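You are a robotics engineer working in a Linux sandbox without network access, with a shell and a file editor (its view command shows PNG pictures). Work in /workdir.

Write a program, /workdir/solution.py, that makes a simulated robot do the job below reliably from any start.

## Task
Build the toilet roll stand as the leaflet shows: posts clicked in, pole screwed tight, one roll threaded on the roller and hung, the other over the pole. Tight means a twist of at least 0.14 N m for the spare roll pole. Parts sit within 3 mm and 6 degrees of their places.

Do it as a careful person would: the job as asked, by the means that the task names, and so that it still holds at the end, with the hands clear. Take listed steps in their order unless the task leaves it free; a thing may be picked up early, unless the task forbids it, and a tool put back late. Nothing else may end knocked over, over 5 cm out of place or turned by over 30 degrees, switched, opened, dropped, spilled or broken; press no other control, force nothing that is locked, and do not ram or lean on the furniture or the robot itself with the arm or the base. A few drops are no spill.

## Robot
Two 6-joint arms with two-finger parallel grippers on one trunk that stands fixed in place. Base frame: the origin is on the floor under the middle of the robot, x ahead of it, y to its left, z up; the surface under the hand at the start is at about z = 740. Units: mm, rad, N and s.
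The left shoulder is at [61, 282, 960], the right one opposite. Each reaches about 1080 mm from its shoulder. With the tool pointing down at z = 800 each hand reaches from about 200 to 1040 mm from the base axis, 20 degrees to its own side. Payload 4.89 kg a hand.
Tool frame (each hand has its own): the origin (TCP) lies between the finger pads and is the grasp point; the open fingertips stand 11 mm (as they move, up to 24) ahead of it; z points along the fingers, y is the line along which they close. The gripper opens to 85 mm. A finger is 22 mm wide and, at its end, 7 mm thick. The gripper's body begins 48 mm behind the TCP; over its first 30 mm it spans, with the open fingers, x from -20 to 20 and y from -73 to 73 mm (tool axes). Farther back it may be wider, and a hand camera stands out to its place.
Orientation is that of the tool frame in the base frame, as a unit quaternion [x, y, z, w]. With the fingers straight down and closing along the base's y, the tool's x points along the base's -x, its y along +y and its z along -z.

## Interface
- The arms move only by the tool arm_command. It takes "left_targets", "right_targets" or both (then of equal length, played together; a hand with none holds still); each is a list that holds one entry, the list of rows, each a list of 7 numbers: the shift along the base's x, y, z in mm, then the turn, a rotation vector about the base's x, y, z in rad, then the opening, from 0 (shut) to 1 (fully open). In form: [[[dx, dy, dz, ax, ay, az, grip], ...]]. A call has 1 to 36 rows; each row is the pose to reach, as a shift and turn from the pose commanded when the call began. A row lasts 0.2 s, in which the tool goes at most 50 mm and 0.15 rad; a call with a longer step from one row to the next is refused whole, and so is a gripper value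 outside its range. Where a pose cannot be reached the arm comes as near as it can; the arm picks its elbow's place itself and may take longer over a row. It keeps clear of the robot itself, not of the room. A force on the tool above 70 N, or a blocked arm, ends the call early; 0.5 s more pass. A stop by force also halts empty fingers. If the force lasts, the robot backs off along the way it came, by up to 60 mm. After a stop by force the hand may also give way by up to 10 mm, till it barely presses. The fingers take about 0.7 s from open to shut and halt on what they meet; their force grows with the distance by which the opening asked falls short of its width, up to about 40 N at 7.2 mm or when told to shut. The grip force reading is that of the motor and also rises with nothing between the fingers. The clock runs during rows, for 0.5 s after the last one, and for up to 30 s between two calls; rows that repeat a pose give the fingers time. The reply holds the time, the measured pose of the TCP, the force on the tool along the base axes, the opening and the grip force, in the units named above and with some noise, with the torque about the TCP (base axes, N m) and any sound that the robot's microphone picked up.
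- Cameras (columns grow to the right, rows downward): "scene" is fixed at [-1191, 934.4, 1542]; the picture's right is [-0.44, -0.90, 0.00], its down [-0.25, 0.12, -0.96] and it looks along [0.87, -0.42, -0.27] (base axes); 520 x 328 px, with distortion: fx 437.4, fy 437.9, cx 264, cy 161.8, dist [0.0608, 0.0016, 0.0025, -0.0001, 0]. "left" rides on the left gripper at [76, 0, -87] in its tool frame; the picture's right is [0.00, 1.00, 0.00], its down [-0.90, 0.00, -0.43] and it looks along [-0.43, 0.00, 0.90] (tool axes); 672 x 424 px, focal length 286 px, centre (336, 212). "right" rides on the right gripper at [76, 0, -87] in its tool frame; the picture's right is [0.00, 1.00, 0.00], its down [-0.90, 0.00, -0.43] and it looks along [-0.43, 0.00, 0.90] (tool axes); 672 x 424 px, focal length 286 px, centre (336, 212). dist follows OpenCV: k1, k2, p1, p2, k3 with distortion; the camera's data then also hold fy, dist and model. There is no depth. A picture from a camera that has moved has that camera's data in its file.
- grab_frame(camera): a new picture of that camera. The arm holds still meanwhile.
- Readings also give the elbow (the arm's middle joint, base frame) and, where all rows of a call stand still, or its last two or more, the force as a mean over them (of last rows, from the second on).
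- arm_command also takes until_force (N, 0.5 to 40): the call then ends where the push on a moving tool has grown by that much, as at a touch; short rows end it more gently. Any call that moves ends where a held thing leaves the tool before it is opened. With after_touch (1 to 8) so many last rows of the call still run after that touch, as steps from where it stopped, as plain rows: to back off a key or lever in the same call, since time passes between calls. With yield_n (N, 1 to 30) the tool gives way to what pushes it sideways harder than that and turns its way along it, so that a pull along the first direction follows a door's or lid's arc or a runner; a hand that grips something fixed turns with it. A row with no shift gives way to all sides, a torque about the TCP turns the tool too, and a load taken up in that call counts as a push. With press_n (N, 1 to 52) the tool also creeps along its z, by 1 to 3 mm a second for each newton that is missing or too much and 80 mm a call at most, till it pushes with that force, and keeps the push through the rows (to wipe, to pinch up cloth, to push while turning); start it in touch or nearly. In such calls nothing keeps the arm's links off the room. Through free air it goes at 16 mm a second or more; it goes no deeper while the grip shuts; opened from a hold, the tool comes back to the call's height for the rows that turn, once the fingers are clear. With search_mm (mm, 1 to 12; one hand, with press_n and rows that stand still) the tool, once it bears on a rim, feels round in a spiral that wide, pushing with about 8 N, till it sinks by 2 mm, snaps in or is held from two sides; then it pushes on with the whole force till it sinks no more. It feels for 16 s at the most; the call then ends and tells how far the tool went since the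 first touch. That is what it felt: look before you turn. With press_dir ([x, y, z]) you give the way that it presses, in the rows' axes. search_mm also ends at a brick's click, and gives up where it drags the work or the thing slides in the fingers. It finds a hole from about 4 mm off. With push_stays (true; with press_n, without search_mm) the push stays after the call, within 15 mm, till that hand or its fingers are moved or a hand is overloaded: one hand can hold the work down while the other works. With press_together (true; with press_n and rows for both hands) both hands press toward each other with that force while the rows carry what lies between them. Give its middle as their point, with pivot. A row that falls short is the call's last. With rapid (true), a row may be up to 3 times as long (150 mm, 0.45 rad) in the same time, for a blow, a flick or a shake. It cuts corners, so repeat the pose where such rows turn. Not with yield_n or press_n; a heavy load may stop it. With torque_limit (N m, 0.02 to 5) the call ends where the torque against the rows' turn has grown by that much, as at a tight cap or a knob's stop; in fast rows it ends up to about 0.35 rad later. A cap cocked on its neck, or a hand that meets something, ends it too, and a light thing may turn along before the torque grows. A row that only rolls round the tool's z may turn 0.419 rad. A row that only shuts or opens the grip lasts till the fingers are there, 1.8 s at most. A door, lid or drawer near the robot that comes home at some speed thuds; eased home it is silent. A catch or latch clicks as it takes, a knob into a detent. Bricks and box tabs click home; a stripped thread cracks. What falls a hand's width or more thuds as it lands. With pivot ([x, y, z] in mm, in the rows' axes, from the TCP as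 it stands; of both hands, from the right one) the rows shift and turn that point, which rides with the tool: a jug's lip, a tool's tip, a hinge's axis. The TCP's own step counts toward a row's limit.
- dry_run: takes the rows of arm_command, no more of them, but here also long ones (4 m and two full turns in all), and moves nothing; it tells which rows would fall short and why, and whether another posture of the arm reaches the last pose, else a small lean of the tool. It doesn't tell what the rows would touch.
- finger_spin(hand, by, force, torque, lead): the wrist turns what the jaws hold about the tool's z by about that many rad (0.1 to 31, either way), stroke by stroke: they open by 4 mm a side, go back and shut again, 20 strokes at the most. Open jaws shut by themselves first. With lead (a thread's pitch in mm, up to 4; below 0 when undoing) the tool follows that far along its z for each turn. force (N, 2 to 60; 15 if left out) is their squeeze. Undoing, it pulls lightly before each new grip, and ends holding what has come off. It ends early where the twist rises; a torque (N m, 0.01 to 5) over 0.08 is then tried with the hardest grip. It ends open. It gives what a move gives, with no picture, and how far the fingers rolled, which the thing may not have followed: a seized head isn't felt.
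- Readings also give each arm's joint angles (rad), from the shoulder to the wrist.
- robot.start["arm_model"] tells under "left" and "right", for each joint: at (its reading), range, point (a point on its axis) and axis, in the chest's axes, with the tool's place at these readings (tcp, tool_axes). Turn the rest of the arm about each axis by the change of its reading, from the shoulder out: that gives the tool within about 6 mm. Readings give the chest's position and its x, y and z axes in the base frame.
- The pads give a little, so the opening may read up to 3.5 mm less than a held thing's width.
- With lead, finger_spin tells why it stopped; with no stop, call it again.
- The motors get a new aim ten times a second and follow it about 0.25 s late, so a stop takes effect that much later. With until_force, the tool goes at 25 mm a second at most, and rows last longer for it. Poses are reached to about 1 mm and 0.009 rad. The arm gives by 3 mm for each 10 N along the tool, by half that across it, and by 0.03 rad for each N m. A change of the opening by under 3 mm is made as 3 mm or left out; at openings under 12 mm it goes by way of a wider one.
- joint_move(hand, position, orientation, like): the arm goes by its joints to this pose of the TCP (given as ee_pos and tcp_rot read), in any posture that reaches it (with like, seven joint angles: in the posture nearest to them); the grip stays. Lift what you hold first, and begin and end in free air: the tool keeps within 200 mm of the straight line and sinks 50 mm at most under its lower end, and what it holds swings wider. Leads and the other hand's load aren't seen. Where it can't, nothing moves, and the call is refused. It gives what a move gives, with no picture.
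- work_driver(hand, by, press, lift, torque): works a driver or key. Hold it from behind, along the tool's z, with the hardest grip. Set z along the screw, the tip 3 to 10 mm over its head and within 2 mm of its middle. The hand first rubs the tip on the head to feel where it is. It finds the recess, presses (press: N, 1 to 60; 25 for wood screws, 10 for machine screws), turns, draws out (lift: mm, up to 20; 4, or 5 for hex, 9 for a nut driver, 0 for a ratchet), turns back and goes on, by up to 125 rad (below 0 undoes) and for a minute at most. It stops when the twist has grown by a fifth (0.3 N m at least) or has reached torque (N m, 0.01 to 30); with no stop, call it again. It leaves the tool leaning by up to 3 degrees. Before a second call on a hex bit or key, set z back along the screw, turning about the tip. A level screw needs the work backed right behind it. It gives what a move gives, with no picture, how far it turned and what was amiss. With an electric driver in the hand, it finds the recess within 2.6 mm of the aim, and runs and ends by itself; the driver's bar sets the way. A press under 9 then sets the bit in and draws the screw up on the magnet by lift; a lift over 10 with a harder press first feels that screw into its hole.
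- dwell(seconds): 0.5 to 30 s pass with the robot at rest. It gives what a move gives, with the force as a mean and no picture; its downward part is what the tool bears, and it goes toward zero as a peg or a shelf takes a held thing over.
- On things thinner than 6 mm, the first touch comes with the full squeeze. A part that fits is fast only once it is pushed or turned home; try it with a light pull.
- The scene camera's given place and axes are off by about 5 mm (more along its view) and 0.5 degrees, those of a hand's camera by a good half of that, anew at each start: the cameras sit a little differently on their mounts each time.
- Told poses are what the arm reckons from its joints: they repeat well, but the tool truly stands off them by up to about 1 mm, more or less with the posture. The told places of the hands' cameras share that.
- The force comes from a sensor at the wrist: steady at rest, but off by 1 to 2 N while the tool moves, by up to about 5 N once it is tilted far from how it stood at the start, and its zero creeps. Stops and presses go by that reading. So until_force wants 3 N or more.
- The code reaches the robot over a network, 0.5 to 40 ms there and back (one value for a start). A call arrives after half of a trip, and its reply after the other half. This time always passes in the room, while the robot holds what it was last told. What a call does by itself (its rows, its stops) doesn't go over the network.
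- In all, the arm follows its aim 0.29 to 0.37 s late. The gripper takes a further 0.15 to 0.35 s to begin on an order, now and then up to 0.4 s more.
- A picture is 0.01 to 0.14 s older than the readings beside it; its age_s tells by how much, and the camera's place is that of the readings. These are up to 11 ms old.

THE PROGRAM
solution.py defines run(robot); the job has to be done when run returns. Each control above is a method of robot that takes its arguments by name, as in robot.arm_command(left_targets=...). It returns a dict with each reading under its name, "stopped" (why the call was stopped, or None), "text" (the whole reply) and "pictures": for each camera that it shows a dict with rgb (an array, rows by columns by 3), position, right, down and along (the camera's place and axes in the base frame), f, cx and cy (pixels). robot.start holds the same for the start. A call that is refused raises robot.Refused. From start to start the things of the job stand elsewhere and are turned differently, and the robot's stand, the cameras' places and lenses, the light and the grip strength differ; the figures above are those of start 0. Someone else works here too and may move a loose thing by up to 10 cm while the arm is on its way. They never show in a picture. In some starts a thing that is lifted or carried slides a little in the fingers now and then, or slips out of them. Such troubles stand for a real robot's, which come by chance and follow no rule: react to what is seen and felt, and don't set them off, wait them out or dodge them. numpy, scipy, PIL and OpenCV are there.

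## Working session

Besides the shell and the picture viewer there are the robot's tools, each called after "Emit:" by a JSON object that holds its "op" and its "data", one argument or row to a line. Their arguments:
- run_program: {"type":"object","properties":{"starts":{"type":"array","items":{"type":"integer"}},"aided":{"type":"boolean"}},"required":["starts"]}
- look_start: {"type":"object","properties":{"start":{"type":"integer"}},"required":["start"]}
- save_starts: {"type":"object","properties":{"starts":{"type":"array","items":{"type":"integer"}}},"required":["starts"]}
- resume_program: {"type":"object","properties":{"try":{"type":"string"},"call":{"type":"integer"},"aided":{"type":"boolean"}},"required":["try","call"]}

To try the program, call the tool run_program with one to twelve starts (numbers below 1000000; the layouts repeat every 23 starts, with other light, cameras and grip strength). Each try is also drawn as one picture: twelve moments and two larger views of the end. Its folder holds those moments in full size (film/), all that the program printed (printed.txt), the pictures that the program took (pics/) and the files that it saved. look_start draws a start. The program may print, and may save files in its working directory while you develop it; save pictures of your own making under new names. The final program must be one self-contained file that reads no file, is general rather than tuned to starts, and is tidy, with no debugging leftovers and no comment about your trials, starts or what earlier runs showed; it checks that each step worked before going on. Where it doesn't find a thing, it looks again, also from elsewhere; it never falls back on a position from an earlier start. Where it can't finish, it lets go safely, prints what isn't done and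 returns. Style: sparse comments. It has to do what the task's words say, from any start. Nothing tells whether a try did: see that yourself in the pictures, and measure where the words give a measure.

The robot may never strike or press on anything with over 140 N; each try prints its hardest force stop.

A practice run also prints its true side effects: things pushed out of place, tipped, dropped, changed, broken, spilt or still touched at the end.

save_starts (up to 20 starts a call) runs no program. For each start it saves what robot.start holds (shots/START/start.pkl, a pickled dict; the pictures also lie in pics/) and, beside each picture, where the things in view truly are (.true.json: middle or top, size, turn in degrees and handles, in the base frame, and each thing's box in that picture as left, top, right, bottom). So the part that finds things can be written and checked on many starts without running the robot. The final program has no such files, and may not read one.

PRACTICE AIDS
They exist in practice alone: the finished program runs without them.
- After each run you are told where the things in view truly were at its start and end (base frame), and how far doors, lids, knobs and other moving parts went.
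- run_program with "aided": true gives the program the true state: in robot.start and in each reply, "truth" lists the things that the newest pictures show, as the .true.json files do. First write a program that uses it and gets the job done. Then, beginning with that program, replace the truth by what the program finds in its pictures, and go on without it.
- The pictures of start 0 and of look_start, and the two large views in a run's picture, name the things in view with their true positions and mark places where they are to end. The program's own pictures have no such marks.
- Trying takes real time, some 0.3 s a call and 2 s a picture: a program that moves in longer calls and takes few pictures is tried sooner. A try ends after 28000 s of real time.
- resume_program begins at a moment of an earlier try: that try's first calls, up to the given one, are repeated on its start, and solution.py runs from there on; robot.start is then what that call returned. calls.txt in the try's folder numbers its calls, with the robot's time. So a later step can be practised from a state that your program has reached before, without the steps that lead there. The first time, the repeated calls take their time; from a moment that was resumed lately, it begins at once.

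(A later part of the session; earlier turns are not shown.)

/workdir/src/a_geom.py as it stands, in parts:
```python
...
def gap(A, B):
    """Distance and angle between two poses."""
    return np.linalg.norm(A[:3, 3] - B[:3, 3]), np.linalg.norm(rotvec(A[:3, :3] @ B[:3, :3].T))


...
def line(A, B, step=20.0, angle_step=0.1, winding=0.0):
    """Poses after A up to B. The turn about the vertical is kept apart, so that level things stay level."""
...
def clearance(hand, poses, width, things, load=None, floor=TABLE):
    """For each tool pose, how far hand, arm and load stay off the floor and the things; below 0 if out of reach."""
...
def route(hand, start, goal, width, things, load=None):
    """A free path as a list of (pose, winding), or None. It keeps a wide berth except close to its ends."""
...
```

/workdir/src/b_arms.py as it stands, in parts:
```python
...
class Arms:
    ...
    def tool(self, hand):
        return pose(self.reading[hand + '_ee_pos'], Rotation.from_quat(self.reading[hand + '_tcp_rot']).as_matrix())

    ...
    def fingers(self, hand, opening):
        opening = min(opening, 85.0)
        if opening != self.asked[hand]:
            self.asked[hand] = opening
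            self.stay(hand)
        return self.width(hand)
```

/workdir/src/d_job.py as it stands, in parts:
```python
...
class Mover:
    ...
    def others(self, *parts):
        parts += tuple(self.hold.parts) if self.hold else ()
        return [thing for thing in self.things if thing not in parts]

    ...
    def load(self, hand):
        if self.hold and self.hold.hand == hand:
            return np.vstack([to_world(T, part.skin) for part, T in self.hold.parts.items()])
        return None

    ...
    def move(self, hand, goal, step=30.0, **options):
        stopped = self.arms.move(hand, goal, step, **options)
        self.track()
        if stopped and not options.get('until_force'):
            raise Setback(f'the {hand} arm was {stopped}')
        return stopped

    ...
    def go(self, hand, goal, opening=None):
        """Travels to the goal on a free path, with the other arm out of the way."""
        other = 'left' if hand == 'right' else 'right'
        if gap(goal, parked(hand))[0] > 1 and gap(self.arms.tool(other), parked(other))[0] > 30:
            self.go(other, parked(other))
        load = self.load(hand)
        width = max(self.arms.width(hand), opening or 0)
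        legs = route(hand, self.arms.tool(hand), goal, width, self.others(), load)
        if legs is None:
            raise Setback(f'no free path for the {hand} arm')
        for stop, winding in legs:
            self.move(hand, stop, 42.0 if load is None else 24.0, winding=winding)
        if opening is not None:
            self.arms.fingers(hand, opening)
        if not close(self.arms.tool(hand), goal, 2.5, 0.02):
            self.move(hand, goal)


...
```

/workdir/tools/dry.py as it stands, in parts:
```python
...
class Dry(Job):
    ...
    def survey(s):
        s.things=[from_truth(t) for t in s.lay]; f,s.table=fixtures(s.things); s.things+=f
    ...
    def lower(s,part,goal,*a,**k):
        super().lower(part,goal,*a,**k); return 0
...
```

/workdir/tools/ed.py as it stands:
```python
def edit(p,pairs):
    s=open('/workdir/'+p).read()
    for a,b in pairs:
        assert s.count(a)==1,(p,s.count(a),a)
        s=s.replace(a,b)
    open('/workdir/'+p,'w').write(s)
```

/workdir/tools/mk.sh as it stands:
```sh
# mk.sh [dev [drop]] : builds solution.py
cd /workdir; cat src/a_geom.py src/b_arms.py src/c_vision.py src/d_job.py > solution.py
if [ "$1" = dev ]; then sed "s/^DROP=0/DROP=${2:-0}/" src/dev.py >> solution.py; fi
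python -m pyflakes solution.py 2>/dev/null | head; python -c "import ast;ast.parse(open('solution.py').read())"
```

Emit:
{"op": "resume_program", "data": {
  "try": "044_start214",
  "call": 152,
  "aided": true
}}

```text
start 214: the program ran to its end; ended at 280 s after 2 calls; force stops 1, the hardest at 105 N; side effects: stand pole is still touched; picture: runs/045_start214/film.png
truly, at the start (base frame, mm): stand base middle [788.0, -62.0, 759.0], turned 0.0 degrees; post rosette middle [615.0, 69.0, 748.0], turned 137.0 degrees; post rosette middle [782.0, 327.0, 748.0], turned 99.0 degrees; stand roller middle [681.0, -189.0, 751.0], turned 4.0 degrees; fresh toilet roll middle [754.0, -368.0, 791.0], turned 90.0 degrees; fresh toilet roll middle [889.0, -274.0, 791.0], turned -96.0 degrees; cradle post middle [705.0, 224.0, 751.0], turned -57.0 degrees; cradle post middle [1067.0, 284.0, 751.0], turned -92.0 degrees; spare roll pole middle [880.0, 160.0, 837.0], turned -90.0 degrees
truly, at the end (base frame, mm): stand base middle [759.0, -62.0, 759.0], turned -1.0 degrees; post rosette middle [757.0, -62.0, 768.0], turned 136.0 degrees; post rosette middle [620.0, -61.0, 768.0], turned 99.0 degrees; stand roller middle [681.0, -189.0, 751.0], turned 4.0 degrees; fresh toilet roll middle [754.0, -368.0, 791.0], turned 90.0 degrees; fresh toilet roll middle [889.0, -274.0, 791.0], turned -96.0 degrees; cradle post middle [757.0, -62.0, 813.0], turned -180.0 degrees; cradle post middle [1067.0, 284.0, 751.0], turned -92.0 degrees; spare roll pole middle [884.0, 167.0, 838.0], turned -86.0 degrees; leaflet middle [1163.0, -69.0, 873.0], turned -103.0 degrees
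time_s: 279.8
left_ee_pos: [890.8, 159.9, 932.4]
left_tcp_rot: [-0.66, 0.726, -0.111, -0.159]
left_contact_force: [-3.4, -2.7, 1.1]
left_wrist_torque: [-0.21, 0.08, 0.06]
left_grip_width: 12.8
left_grip_force: 1.3
left_joint angles: [0.042, 1.038, 0.0, 0.562, 1.527, 1.189, 1.504]
left_elbow: [425.8, 396.9, 1176.2]
right_ee_pos: [399.9, -519.4, 1080.1]
right_tcp_rot: [0.001, 1.0, 0.003, 0.002]
right_contact_force: [0.1, 0.0, 0.1]
right_wrist_torque: [-0.01, 0.03, 0.0]
right_grip_width: 37.5
right_grip_force: 0.1
right_joint angles: [-0.677, -0.394, 0.0, 2.042, 1.648, 1.564, -0.675]
right_elbow: [-63.1, -311.9, 1351.9]
left joints allow a turn about the tool's z of: [4.538, -1.571]
chest position: [-0.2, -0.1, 960.0]
chest axes: [[1.0, 0.0, 0.0003], [0.0, 1.0, 0.0001], [-0.0003, -0.0001, 1.0]]
stops so far: 1, the hardest at 105 N
stopped in row 16 (left hand): the force on the tool passed
[[ -0.08  -0.99  -0.08 890.8 ]
 [ -0.92   0.1   -0.37 159.9 ]
 [  0.38   0.05  -0.92 932.4 ]
 [  0.     0.     0.     1.  ]]
```

```bash
cd /workdir; python - <<'E'
import sys; sys.path.insert(0,'tools')
from ed import edit
edit('src/d_job.py',[("""        load = self.load(hand)
        width = max(self.arms.width(hand), opening or 0)
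        legs = route(hand, self.arms.tool(hand), goal, width, self.others(), load)
""","""        start, things = self.arms.tool(hand), self.others()
        if opening is not None:
            widths = np.linspace(self.arms.width(hand), opening, 4)
            here, there = np.min([clearance(hand, np.array([start, goal]), width, things) for width in widths], axis=0)
            if here > there:
                self.arms.fingers(hand, opening)
        legs = route(hand, start, goal, self.arms.width(hand), things, self.load(hand))
"""),
("self.move(hand, stop, 42.0 if load is None else 24.0, winding=winding)","self.move(hand, stop, 24.0, winding=winding)"),
])
E
cat tools/dry.py | head -60; cat tools/dryall.sh
```

```text
"""Planner test without the simulator."""
import sys, json, time, pickle, numpy as np
src=''.join(open('/workdir/src/'+f).read() for f in ('a_geom.py','b_arms.py','c_vision.py','d_job.py'))
exec(compile(src,'sol','exec'))
np.set_printoptions(precision=1,suppress=True,linewidth=150)
KIND={'stand base':'base','post rosette':'rosette','cradle post':'post','spare roll pole':'pole','stand roller':'roller','fresh toilet roll':'roll'}
def layout(k):
    th={}
    for c in ['scene','left','right']:
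        for t in json.load(open(f'/workdir/shots/{k}/pics/000_{c}.true.json'))['things']: th[(t['name'],tuple(t['centre']))]=t
    return list(th.values())
def from_truth(t):
    kind=KIND[t['name']]; c=t['centre']; yaw=t['yaw']*DEG
    if kind=='base': return Thing(kind,pose([c[0],c[1],BASE_TOP],turn(yaw*Z)))
    if kind=='pole': return Thing(kind,pose([c[0],c[1],c[2]-77]))
    T=resting(kind,c[:2],yaw,kind in('post','roller'))
    if kind=='roller' and c[2]>752: T[2,3]=c[2]
    return Thing(kind,T)
def fixtures(things):
    p=[t for t in things if t.kind=='pole'][0].at; cy=p[1]-260; dx=p[0]-880
    return [Thing('rack',pose([p[0],p[1]+60,TABLE],turn(np.pi/2*Z))),Thing('rest',pose([655+dx,cy-280,TABLE],turn(np.pi/2*Z))),Thing('leaflet',resting('leaflet',(1070+dx,cy)))],((570+dx,1200+dx),(cy-650,cy+650))
class Fake:
    class Refused(Exception): pass
    def __init__(s,k):
        s.start=pickle.load(open(f'/workdir/shots/{k}/start.pkl','rb')); s.r={k:v for k,v in s.start.items() if k!='pictures'}; s.r['stopped']=None; s.calls=0; s.rows=0; s.want=0; s.touch=False
    def arm_command(s,**kw):
        h='left' if 'left_targets' in kw else 'right'; rows=np.array(kw[h+'_targets'][0]); s.calls+=1; s.rows+=len(rows)
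        assert 1<=len(rows)<=36
        d=np.diff(np.vstack([np.zeros(7),rows]),axis=0); assert np.linalg.norm(d[:,:3],axis=1).max()<=50 and np.linalg.norm(d[:,3:6],axis=1).max()<=0.15, d
        r=dict(s.r); r[h+'_ee_pos']=np.array(r[h+'_ee_pos'])+rows[-1,:3]
        r[h+'_tcp_rot']=(Rotation.from_rotvec(rows[-1,3:6])*Rotation.from_quat(r[h+'_tcp_rot'])).as_quat()
        r[h+'_grip_width']=max(rows[-1,6]*85,s.want if rows[-1,6]==0 else 0); r['text']='heard: snap' if 'press_n' in kw else ''; r['stopped']='touch' if s.touch and kw.get('until_force') else None; s.r=r; return r
    def finger_spin(s,**kw): return dict(s.r,text='rose to the torque')
def fit(*a): return 1
class Dry(Job):
    def report(s,t): s.log.append(f'SETBACK {t}')
    def survey(s):
        s.things=[from_truth(t) for t in s.lay]; f,s.table=fixtures(s.things); s.things+=f
    def look(s,hand): return None
    def inspect(s,part):
        if part.kind in PARTS and part.lying: part.T=pose(part.at,frame(part.axis,Z))
        s.look_closely(part,part.middle)
    def confirm(s,part,hand): return True
    def sighted(s,t,*a): return t.T
    def lower(s,part,goal,*a,**k):
        super().lower(part,goal,*a,**k); return 0
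    def pick(s,part,plan):
        s.arms.robot.want=plan.grip.width; t=grip_pose(part.T,plan.grip); p=plan.goal@plan.grip.G
        s.log.append(f"{part.kind}:{plan.hand[0]}{np.degrees(np.arccos(min(1,-t[2,2]))):.0f}/{np.degrees(np.arccos(min(1,-p[2,2]))):.0f}"+(f"tw{plan.grip.twist/DEG:.0f}" if plan.grip.twist else '')+f"({plan.cost:.1f})")
        return super().pick(part,plan)
    def put_down(s,part,goal): s.log[-1]+='>'+str(goal[:2,3].round()); super().put_down(part,goal)
    def drag_base(s,way,d):
        s.log.append(f'DRAG {d} {way}'); s.arms.robot.want=18; super().drag_base(way,d)
    def click_post(s,x): s.arms.robot.want=0; s.arms.robot.touch=True; super().click_post(x); s.arms.robot.touch=False
    def move(s,hand,goal,*a,**k):
        if s.hold and goal[2,3]>{'roll':1045,'roller':1000}.get(next(iter(s.hold.parts)).kind,960): s.log.append(f'HIGH-{next(iter(s.hold.parts)).kind}{goal[:3,3].round()}')
        return super().move(hand,goal,*a,**k)
    def nudge(s,roll,miss): s.arms.robot.want=0; super().nudge(roll,miss)
    def centre(s,kind,*a):
        roll = min(s.all('roll'), key=lambda roll: np.linalg.norm(roll.at - seat(s.base.T, kind)[:3, 3]))
cd /workdir; (timeout 550 python3 tools/dry.py 0 1 2 3 4 5 6 7 8 9 10 11 > /tmp/o1 2>&1 &  timeout 550 python3 tools/dry.py 12 13 14 15 16 17 18 19 20 21 22 > /tmp/o2 2>&1; wait); cat /tmp/o1 /tmp/o2
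```

```bash
cd /workdir; sed -n 60,90p tools/dry.py; python - <<'E'
import sys; sys.path.insert(0,'tools')
from ed import edit
edit('tools/dry.py',[("""        super().lower(part,goal,*a,**k); return 0
""","""        super().lower(part,goal,*a,**k); return 5 if part.kind=='pole' and a[0]>15 else 0
    def find_lean(s,*a): pass
    def audit(s):
        import traceback
        play=s.arms.play
        def checked(hand,poses,**o):
            start=s.arms.tool(hand); w=s.arms.width(hand); r=play(hand,poses,**o)
            if not o:
                path=np.concatenate([line(a,b,5) for a,b in zip([start,*poses],poses)])
                who=[f.name for f in traceback.extract_stack() if f.name not in('move','shift','stay','checked')][-2:]
                if gap(start,poses[-1])[0]>1:
                    for t in s.others():
                        c=clearance(hand,np.concatenate([[start],path]),w,[t],s.load(hand),floor=0); c[c<-99]=99
                        if c[1:].min()<min(6,c[0]-0.5): s.log.append(f'\\n   CLOSE {who} {t.kind} {c[0]:.0f}>{c.min():.1f}>{c[-1]:.0f}')
                else:
                    for t in s.others():
                        c=[clearance(hand,start[None],x,[t],floor=0)[0] for x in np.linspace(w,s.arms.width(hand),5)]
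                        if who[0]=='go' and min(c)<6: s.log.append(f'\\n   FINGERS {who} {t.kind} {min(c):.1f}')
            return r
        s.arms.play=checked
"""),
("""    def survey(s):
""","""    def survey(s):
        s.audit()
""")])
E
OMP_NUM_THREADS=1 bash tools/dryall.sh > /tmp/dry.txt; grep -c . /tmp/dry.txt; grep -E "SETBACK|Error|Not done" /tmp/dry.txt | cut -c1-200 | head; grep -oE "(CLOSE|FINGERS) \[[^]]*\] [a-z]+ [-0-9.>]+" /tmp/dry.txt | sort | awk '{k=$1" "$2" "$3" "$4; n[k]++; v[k]=v[k]" "$5} END{for(k in n) print k,n[k],substr(v[k],1,120)}' | sort
```

```text
        roll = min(s.all('roll'), key=lambda roll: np.linalg.norm(roll.at - seat(s.base.T, kind)[:3, 3]))
        if kind=='spare':
            bad=0
            for w in around(6):
                roll.T=shifted(seat(s.base.T,'spare'),6*w)
                try: super().centre(kind)
                except Setback as e: bad+=1
            if bad: s.log.append(f'NUDGEFAIL{bad}')
        else: super().centre(kind)
if __name__=='__main__':
  for k in (list(map(int,sys.argv[1:])) or range(23)):
    t0=time.time(); r=Fake(k); j=Dry(r); j.lay=layout(k); j.log=[]
    j.build(); res=''
    print(k,f'{time.time()-t0:.0f}s',' '.join(l for l in j.log if '>' in l or not ':' in l),flush=True)
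82
CLOSE ['nudge', 'nudge'] post 12  11>5.0>5 12>4.0>4 12>4.0>4 12>4.4>4 12>5.0>5 12>5.1>5 12>5.1>5 12>5.3>5 14>5.0>5 14>5.0>5 14>5.1>5 15>3.0>3
CLOSE ['nudge', 'nudge'] roller 8  16>3.9>4 16>3.9>4 16>4.0>4 16>4.4>4 17>5.0>5 17>5.0>5 17>5.4>5 5>4.8>15
CLOSE ['put_down', 'let_go'] post 3  6>5.1>11 6>5.1>11 6>5.1>11
CLOSE ['set_spare', 'let_go'] roll 13  5>3.9>34 5>3.9>34 5>3.9>34 5>3.9>34 5>3.9>34 5>3.9>34 5>3.9>34 5>3.9>34 5>3.9>34 5>3.9>34 5>3.9>34 5>3.9>34 5>3.9>34
```

```bash
cd /workdir; bash tools/mk.sh dev
```

```text
(no output)
```

Emit:
{"op": "run_program", "data": {
  "starts": [214,224,225,226,227,228,229,230,231,232,233,234],
  "aided": false
}}

```text
start 214: the program ran to its end; ended at 955 s after 428 calls; force stops 0; side effects: none; picture: runs/046_start214/film.png
truly, at the start (base frame, mm): stand base middle [788.0, -62.0, 759.0], turned 0.0 degrees; post rosette middle [615.0, 69.0, 748.0], turned 137.0 degrees; post rosette middle [782.0, 327.0, 748.0], turned 99.0 degrees; stand roller middle [681.0, -189.0, 751.0], turned 4.0 degrees; fresh toilet roll middle [754.0, -368.0, 791.0], turned 90.0 degrees; fresh toilet roll middle [889.0, -274.0, 791.0], turned -96.0 degrees; cradle post middle [705.0, 224.0, 751.0], turned -57.0 degrees; cradle post middle [1067.0, 284.0, 751.0], turned -92.0 degrees; spare roll pole middle [880.0, 160.0, 837.0], turned -90.0 degrees
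truly, at the end (base frame, mm): stand base middle [760.0, -62.0, 759.0], turned -1.0 degrees; post rosette middle [757.0, -62.0, 768.0], turned 136.0 degrees; post rosette middle [622.0, -60.0, 768.0], turned 98.0 degrees; stand roller middle [689.0, -62.0, 850.0], turned -1.0 degrees; fresh toilet roll middle [689.0, -63.0, 841.0], turned 89.0 degrees; fresh toilet roll middle [860.0, -62.0, 811.0], turned -57.0 degrees; cradle post middle [758.0, -62.0, 813.0], turned -180.0 degrees; cradle post middle [622.0, -60.0, 813.0], turned 179.0 degrees; spare roll pole middle [860.0, -64.0, 837.0], turned -88.0 degrees
The stand is built.

start 224: the program ran to its end; ended at 966 s after 439 calls; force stops 0; side effects: none; picture: runs/046_start224/film.png
truly, at the start (base frame, mm): stand base middle [843.0, 29.0, 759.0], turned 12.0 degrees; post rosette middle [793.0, 336.0, 748.0], turned -125.0 degrees; post rosette middle [685.0, 359.0, 748.0], turned -74.0 degrees; stand roller middle [817.0, -206.0, 751.0], turned 84.0 degrees; fresh toilet roll middle [849.0, -411.0, 791.0], turned 23.0 degrees; fresh toilet roll middle [959.0, -187.0, 791.0], turned -14.0 degrees; cradle post middle [721.0, 189.0, 751.0], turned 75.0 degrees; cradle post middle [610.0, 147.0, 751.0], turned 108.0 degrees; spare roll pole middle [880.0, 260.0, 837.0], turned -90.0 degrees
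truly, at the end (base frame, mm): stand base middle [746.0, 11.0, 759.0], turned 12.0 degrees; post rosette middle [612.0, -17.0, 768.0], turned -114.0 degrees; post rosette middle [745.0, 10.0, 768.0], turned -63.0 degrees; stand roller middle [678.0, -4.0, 850.0], turned -168.0 degrees; fresh toilet roll middle [678.0, -5.0, 841.0], turned 102.0 degrees; fresh toilet roll middle [844.0, 32.0, 811.0], turned 11.0 degrees; cradle post middle [744.0, 11.0, 813.0], turned -168.0 degrees; cradle post middle [611.0, -17.0, 813.0], turned -167.0 degrees; spare roll pole middle [844.0, 32.0, 837.0], turned -75.0 degrees
The stand is built.

start 225: the program ran to its end; ended at 1128 s after 490 calls; force stops 0; side effects: none; picture: runs/046_start225/film.png
truly, at the start (base frame, mm): stand base middle [903.0, -124.0, 759.0], turned -96.0 degrees; post rosette middle [719.0, -136.0, 748.0], turned 177.0 degrees; post rosette middle [748.0, 156.0, 748.0], turned 106.0 degrees; stand roller middle [774.0, -417.0, 752.0], turned 100.0 degrees; fresh toilet roll middle [649.0, -263.0, 791.0], turned -110.0 degrees; fresh toilet roll middle [919.0, -450.0, 791.0], turned 30.0 degrees; cradle post middle [971.0, 251.0, 751.0], turned -112.0 degrees; cradle post middle [710.0, -22.0, 751.0], turned -109.0 degrees; spare roll pole middle [880.0, 160.0, 837.0], turned -90.0 degrees
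truly, at the end (base frame, mm): stand base middle [903.0, -125.0, 759.0], turned -96.0 degrees; post rosette middle [902.0, -123.0, 768.0], turned -114.0 degrees; post rosette middle [917.0, 12.0, 768.0], turned 54.0 degrees; stand roller middle [910.0, -56.0, 850.0], turned -95.0 degrees; fresh toilet roll middle [911.0, -56.0, 841.0], turned 175.0 degrees; fresh toilet roll middle [893.0, -225.0, 811.0], turned 95.0 degrees; cradle post middle [903.0, -123.0, 813.0], turned -96.0 degrees; cradle post middle [917.0, 13.0, 813.0], turned -96.0 degrees; spare roll pole middle [893.0, -224.0, 837.0], turned -154.0 degrees
The stand is built.

start 226: the program ran to its end; ended at 1094 s after 487 calls; force stops 0; side effects: none; picture: runs/046_start226/film.png
truly, at the start (base frame, mm): stand base middle [820.0, -167.0, 759.0], turned 170.0 degrees; post rosette middle [778.0, -3.0, 748.0], turned 7.0 degrees; post rosette middle [633.0, 211.0, 748.0], turned 41.0 degrees; stand roller middle [809.0, -564.0, 751.0], turned -34.0 degrees; fresh toilet roll middle [857.0, -352.0, 791.0], turned 101.0 degrees; fresh toilet roll middle [1015.0, -677.0, 791.0], turned 2.0 degrees; cradle post middle [780.0, 278.0, 751.0], turned -57.0 degrees; cradle post middle [1017.0, -19.0, 751.0], turned 14.0 degrees; spare roll pole middle [880.0, 60.0, 837.0], turned -90.0 degrees
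truly, at the end (base frame, mm): stand base middle [821.0, -167.0, 759.0], turned 170.0 degrees; post rosette middle [956.0, -189.0, 768.0], turned -29.0 degrees; post rosette middle [823.0, -168.0, 768.0], turned -43.0 degrees; stand roller middle [889.0, -179.0, 850.0], turned -10.0 degrees; fresh toilet roll middle [890.0, -179.0, 841.0], turned -101.0 degrees; fresh toilet roll middle [723.0, -151.0, 811.0], turned -96.0 degrees; cradle post middle [957.0, -190.0, 813.0], turned 171.0 degrees; cradle post middle [823.0, -167.0, 813.0], turned 170.0 degrees; spare roll pole middle [722.0, -150.0, 837.0], turned -90.0 degrees
499 the pole slipped out of the fingers
The stand is built.

start 227: the program ran to its end; ended at 962 s after 425 calls; force stops 0; side effects: none; picture: runs/046_start227/film.png
truly, at the start (base frame, mm): stand base middle [851.0, -26.0, 759.0], turned -163.0 degrees; post rosette middle [811.0, 148.0, 748.0], turned -14.0 degrees; post rosette middle [835.0, 280.0, 748.0], turned 89.0 degrees; stand roller middle [904.0, -276.0, 751.0], turned -89.0 degrees; fresh toilet roll middle [812.0, -259.0, 791.0], turned -99.0 degrees; fresh toilet roll middle [844.0, -503.0, 791.0], turned 46.0 degrees; cradle post middle [703.0, 266.0, 751.0], turned -129.0 degrees; cradle post middle [1072.0, 283.0, 751.0], turned -95.0 degrees; spare roll pole middle [930.0, 210.0, 837.0], turned -90.0 degrees
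truly, at the end (base frame, mm): stand base middle [851.0, -26.0, 759.0], turned -163.0 degrees; post rosette middle [853.0, -25.0, 768.0], turned -101.0 degrees; post rosette middle [984.0, 15.0, 768.0], turned 46.0 degrees; stand roller middle [917.0, -5.0, 850.0], turned -163.0 degrees; fresh toilet roll middle [918.0, -4.0, 841.0], turned -73.0 degrees; fresh toilet roll middle [757.0, -54.0, 811.0], turned -112.0 degrees; cradle post middle [983.0, 15.0, 813.0], turned -162.0 degrees; cradle post middle [853.0, -25.0, 813.0], turned -162.0 degrees; spare roll pole middle [756.0, -55.0, 837.0], turned 155.0 degrees
The stand is built.

start 228: the program ran to its end; ended at 1097 s after 485 calls; force stops 0; side effects: none; picture: runs/046_start228/film.png
truly, at the start (base frame, mm): stand base middle [860.0, -142.0, 759.0], turned 71.0 degrees; post rosette middle [643.0, -81.0, 748.0], turned 102.0 degrees; post rosette middle [638.0, 75.0, 748.0], turned -126.0 degrees; stand roller middle [629.0, -318.0, 752.0], turned -134.0 degrees; fresh toilet roll middle [868.0, -402.0, 791.0], turned -88.0 degrees; fresh toilet roll middle [803.0, -662.0, 791.0], turned 165.0 degrees; cradle post middle [982.0, 92.0, 751.0], turned -13.0 degrees; cradle post middle [769.0, 192.0, 751.0], turned 103.0 degrees; spare roll pole middle [880.0, 110.0, 837.0], turned -90.0 degrees
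truly, at the end (base frame, mm): stand base middle [813.0, -127.0, 759.0], turned 70.0 degrees; post rosette middle [812.0, -129.0, 768.0], turned 172.0 degrees; post rosette middle [767.0, -257.0, 768.0], turned -56.0 degrees; stand roller middle [790.0, -194.0, 850.0], turned -109.0 degrees; fresh toilet roll middle [848.0, -34.0, 811.0], turned -34.0 degrees; fresh toilet roll middle [790.0, -194.0, 841.0], turned 160.0 degrees; cradle post middle [767.0, -257.0, 813.0], turned -109.0 degrees; cradle post middle [813.0, -129.0, 813.0], turned 72.0 degrees; spare roll pole middle [847.0, -33.0, 837.0], turned -16.0 degrees
344 the right arm was stopped in row 5 (right hand): t
The stand is built.

start 229: the program ran to its end; ended at 1003 s after 460 calls; force stops 0; side effects: none; picture: runs/046_start229/film.png
truly, at the start (base frame, mm): stand base middle [764.0, 46.0, 759.0], turned -92.0 degrees; post rosette middle [608.0, 301.0, 748.0], turned -111.0 degrees; post rosette middle [733.0, 402.0, 748.0], turned 175.0 degrees; stand roller middle [656.0, -280.0, 759.0], turned -90.0 degrees; fresh toilet roll middle [930.0, -419.0, 791.0], turned 0.0 degrees; fresh toilet roll middle [925.0, -218.0, 791.0], turned 76.0 degrees; cradle post middle [725.0, 275.0, 751.0], turned -9.0 degrees; cradle post middle [913.0, 112.0, 751.0], turned 47.0 degrees; spare roll pole middle [880.0, 260.0, 837.0], turned -90.0 degrees
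truly, at the end (base frame, mm): stand base middle [764.0, 45.0, 759.0], turned -92.0 degrees; post rosette middle [770.0, 183.0, 768.0], turned 157.0 degrees; post rosette middle [765.0, 47.0, 768.0], turned 83.0 degrees; stand roller middle [766.0, 115.0, 850.0], turned -92.0 degrees; fresh toilet roll middle [762.0, -54.0, 811.0], turned 12.0 degrees; fresh toilet roll middle [766.0, 115.0, 841.0], turned -1.0 degrees; cradle post middle [769.0, 183.0, 813.0], turned -89.0 degrees; cradle post middle [765.0, 47.0, 813.0], turned -92.0 degrees; spare roll pole middle [761.0, -54.0, 837.0], turned 31.0 degrees
The stand is built.

start 230: the program ran to its end; ended at 952 s after 426 calls; force stops 0; side effects: none; picture: runs/046_start230/film.png
truly, at the start (base frame, mm): stand base middle [823.0, 8.0, 759.0], turned -177.0 degrees; post rosette middle [647.0, 145.0, 748.0], turned 154.0 degrees; post rosette middle [774.0, 226.0, 748.0], turned -152.0 degrees; stand roller middle [709.0, -207.0, 751.0], turned -62.0 degrees; fresh toilet roll middle [898.0, -418.0, 791.0], turned 166.0 degrees; fresh toilet roll middle [904.0, -606.0, 791.0], turned -78.0 degrees; cradle post middle [965.0, 223.0, 751.0], turned -100.0 degrees; cradle post middle [978.0, 366.0, 751.0], turned -133.0 degrees; spare roll pole middle [880.0, 160.0, 837.0], turned -90.0 degrees
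truly, at the end (base frame, mm): stand base middle [823.0, 8.0, 759.0], turned -177.0 degrees; post rosette middle [962.0, 13.0, 768.0], turned 97.0 degrees; post rosette middle [825.0, 7.0, 768.0], turned -119.0 degrees; stand roller middle [891.0, 11.0, 850.0], turned 2.0 degrees; fresh toilet roll middle [893.0, 11.0, 841.0], turned -88.0 degrees; fresh toilet roll middle [725.0, 2.0, 811.0], turned 109.0 degrees; cradle post middle [825.0, 8.0, 813.0], turned -178.0 degrees; cradle post middle [961.0, 14.0, 813.0], turned -178.0 degrees; spare roll pole middle [723.0, 3.0, 837.0], turned 111.0 degrees
The stand is built.

start 231: the program ran to its end; ended at 1029 s after 460 calls; force stops 0; side effects: none; picture: runs/046_start231/film.png
truly, at the start (base frame, mm): stand base middle [787.0, -6.0, 759.0], turned -88.0 degrees; post rosette middle [999.0, 240.0, 748.0], turned -139.0 degrees; post rosette middle [940.0, 76.0, 748.0], turned -96.0 degrees; stand roller middle [658.0, -130.0, 751.0], turned 83.0 degrees; fresh toilet roll middle [793.0, -278.0, 791.0], turned 114.0 degrees; fresh toilet roll middle [949.0, -448.0, 791.0], turned 158.0 degrees; cradle post middle [752.0, 240.0, 751.0], turned 27.0 degrees; cradle post middle [625.0, 193.0, 751.0], turned -134.0 degrees; spare roll pole middle [880.0, 260.0, 837.0], turned -90.0 degrees
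truly, at the end (base frame, mm): stand base middle [787.0, -6.0, 759.0], turned -88.0 degrees; post rosette middle [781.0, 131.0, 768.0], turned -151.0 degrees; post rosette middle [786.0, -4.0, 768.0], turned 174.0 degrees; stand roller middle [785.0, 65.0, 850.0], turned -88.0 degrees; fresh toilet roll middle [785.0, 65.0, 841.0], turned -177.0 degrees; fresh toilet roll middle [791.0, -106.0, 811.0], turned 83.0 degrees; cradle post middle [782.0, 132.0, 813.0], turned 92.0 degrees; cradle post middle [787.0, -4.0, 813.0], turned 95.0 degrees; spare roll pole middle [790.0, -106.0, 837.0], turned 179.0 degrees
597 the fingers missed the roll
The stand is built.

start 232: the program ran to its end; ended at 960 s after 415 calls; force stops 0; side effects: none; picture: runs/046_start232/film.png
truly, at the start (base frame, mm): stand base middle [790.0, -150.0, 759.0], turned -90.0 degrees; post rosette middle [940.0, -23.0, 748.0], turned -102.0 degrees; post rosette middle [1019.0, 44.0, 748.0], turned 82.0 degrees; stand roller middle [779.0, -580.0, 751.0], turned -132.0 degrees; fresh toilet roll middle [628.0, -132.0, 791.0], turned -40.0 degrees; fresh toilet roll middle [901.0, -421.0, 791.0], turned 113.0 degrees; cradle post middle [643.0, 125.0, 751.0], turned 133.0 degrees; cradle post middle [771.0, 156.0, 751.0], turned -10.0 degrees; spare roll pole middle [880.0, 110.0, 837.0], turned -90.0 degrees
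truly, at the end (base frame, mm): stand base middle [790.0, -150.0, 759.0], turned -90.0 degrees; post rosette middle [791.0, -149.0, 768.0], turned 168.0 degrees; post rosette middle [789.0, -12.0, 768.0], turned 82.0 degrees; stand roller middle [791.0, -80.0, 850.0], turned -90.0 degrees; fresh toilet roll middle [792.0, -81.0, 841.0], turned 0.0 degrees; fresh toilet roll middle [791.0, -251.0, 811.0], turned 25.0 degrees; cradle post middle [790.0, -148.0, 813.0], turned 90.0 degrees; cradle post middle [790.0, -12.0, 813.0], turned 90.0 degrees
The stand is built.

start 233: the program ran to its end; ended at 953 s after 440 calls; force stops 0; side effects: none; picture: runs/046_start233/film.png
truly, at the start (base frame, mm): stand base middle [806.0, 27.0, 759.0], turned 141.0 degrees; post rosette middle [831.0, 464.0, 748.0], turned -129.0 degrees; post rosette middle [980.0, 256.0, 748.0], turned 57.0 degrees; stand roller middle [707.0, -281.0, 756.0], turned -30.0 degrees; fresh toilet roll middle [865.0, -252.0, 791.0], turned -12.0 degrees; fresh toilet roll middle [957.0, -444.0, 791.0], turned 128.0 degrees; cradle post middle [791.0, 282.0, 751.0], turned -80.0 degrees; cradle post middle [626.0, 315.0, 751.0], turned 160.0 degrees; spare roll pole middle [880.0, 260.0, 837.0], turned -90.0 degrees
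truly, at the end (base frame, mm): stand base middle [806.0, 27.0, 759.0], turned 141.0 degrees; post rosette middle [913.0, -60.0, 768.0], turned 177.0 degrees; post rosette middle [808.0, 26.0, 768.0], turned 18.0 degrees; stand roller middle [858.0, -16.0, 850.0], turned -39.0 degrees; fresh toilet roll middle [860.0, -17.0, 841.0], turned -128.0 degrees; fresh toilet roll middle [729.0, 90.0, 811.0], turned -87.0 degrees; cradle post middle [913.0, -60.0, 813.0], turned 139.0 degrees; cradle post middle [808.0, 26.0, 813.0], turned 141.0 degrees; spare roll pole middle [729.0, 91.0, 837.0], turned 128.0 degrees
The stand is built.

start 234: the program ran to its end; ended at 922 s after 429 calls; force stops 0; side effects: none; picture: runs/046_start234/film.png
truly, at the start (base frame, mm): stand base middle [790.0, 0.0, 759.0], turned -90.0 degrees; post rosette middle [646.0, 208.0, 748.0], turned 73.0 degrees; post rosette middle [751.0, 375.0, 748.0], turned -115.0 degrees; stand roller middle [645.0, -97.0, 751.0], turned 116.0 degrees; fresh toilet roll middle [795.0, -277.0, 791.0], turned -85.0 degrees; fresh toilet roll middle [954.0, -124.0, 791.0], turned 4.0 degrees; cradle post middle [756.0, 280.0, 751.0], turned -26.0 degrees; cradle post middle [947.0, 58.0, 751.0], turned 60.0 degrees; spare roll pole middle [880.0, 260.0, 837.0], turned -90.0 degrees
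truly, at the end (base frame, mm): stand base middle [790.0, 0.0, 759.0], turned -90.0 degrees; post rosette middle [791.0, 2.0, 768.0], turned -16.0 degrees; post rosette middle [790.0, 138.0, 768.0], turned 155.0 degrees; stand roller middle [790.0, 69.0, 850.0], turned -90.0 degrees; fresh toilet roll middle [791.0, 69.0, 841.0], turned -180.0 degrees; fresh toilet roll middle [790.0, -100.0, 811.0], turned -51.0 degrees; cradle post middle [790.0, 2.0, 813.0], turned 90.0 degrees; cradle post middle [790.0, 138.0, 813.0], turned 90.0 degrees; spare roll pole middle [790.0, -100.0, 837.0], turned -177.0 degrees
The stand is built.
```

```bash
cd /workdir; grep -B8 -A8 "SETBACK" runs/046_start228/log.txt | cut -c1-230; grep -B4 -A3 "SETBACK" runs/046_start231/log.txt | cut -c1-200; grep -h "STOP" runs/04[346]_*/log.txt | grep -v "left the tool" | cut -c1-200; grep -c NOTSEEN runs/04[346]_*/log.txt | grep -v ":0"
```

```text
 282.0 PICK post [769.4 192.1 751.3] left tilt 51/45 tw 0 -> [ 812.5 -129.2  813. ]
 290.5    refit #33 post x1 0.69 by [-0.1  0.   0. ]
 290.5    refit #33 post x3 0.72 by [-0.1  0.   0. ]
 298.1    width 15.9 for 16.0
 309.6    refit #34 base x1 0.72 by [ 0.7 -0.6  0. ]
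 315.7    lowered post 1.5
 319.6    refit #35 post x1 0.66 by [-0.5 -2.1  0. ]
 344.0 STOP stopped in row 5 (right hand): the held thing left the tool; the commanded pose is now the measured one
 344.0 SETBACK the right arm was stopped in row 5 (right hand): the held thing left the tool; the commanded pose is now the measured one
 346.7 == fit_post
 363.6 inspect #37 post [982.5  92.5 751.3] ax -0.10 lean False moved 0.4
 382.7 inspect #39 pole [880.7 109.4 836.5] ax 1.00 lean False moved 0.6
 382.7 PICK pole [880.7 109.4 759.5] left tilt 32/32 tw 0 -> [693.5  48.5 740. ]
 390.2    refit #40 pole x1 0.61 by [-0.1  0.5  0. ]
 390.2    refit #40 pole x3 0.69 by [-0.2  0.3  0. ]
 397.5    width 24.0 for 24.0
 404.9    lowered pole -0.3
 578.9 inspect #46 roll [ 792.9 -278.5  791. ] ax 1.00 lean False moved 0.6
 578.9 PICK roll [ 792.9 -278.5  791. ] right tilt 22/68 tw 0 -> [ 824.6 -305.4  794.5]
 587.8    refit #47 roll x1 0.72 by [0.2 0.1 0. ]
 587.8    refit #47 roll x3 0.75 by [0.1 0.  0. ]
 597.4 SETBACK the fingers missed the roll
 616.5 inspect #51 roll [ 785.2 -360.2  791. ] ax 1.00 lean False moved 82.1
 625.8 inspect #53 roll [ 785.1 -360.4  791. ] ax 1.00 lean False moved 0.2
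 625.8 PICK roll [ 785.1 -360.4  791. ] right tilt 22/68 tw 0 -> [ 764.6 -515.4  794.5]
 279.8 STOP stopped in row 16 (left hand): the force on the tool passed its limit at 105 N (the readings are from after the stop); the commanded pose is now the measured one
runs/043_start207/log.txt:1
runs/043_start209/log.txt:1
runs/044_start220/log.txt:1
runs/046_start226/log.txt:1
runs/046_start233/log.txt:1
```

```bash
cd /workdir; cp -r src src_bak8; bash tools/mk.sh dev 0.35
```

```text
(no output)
```

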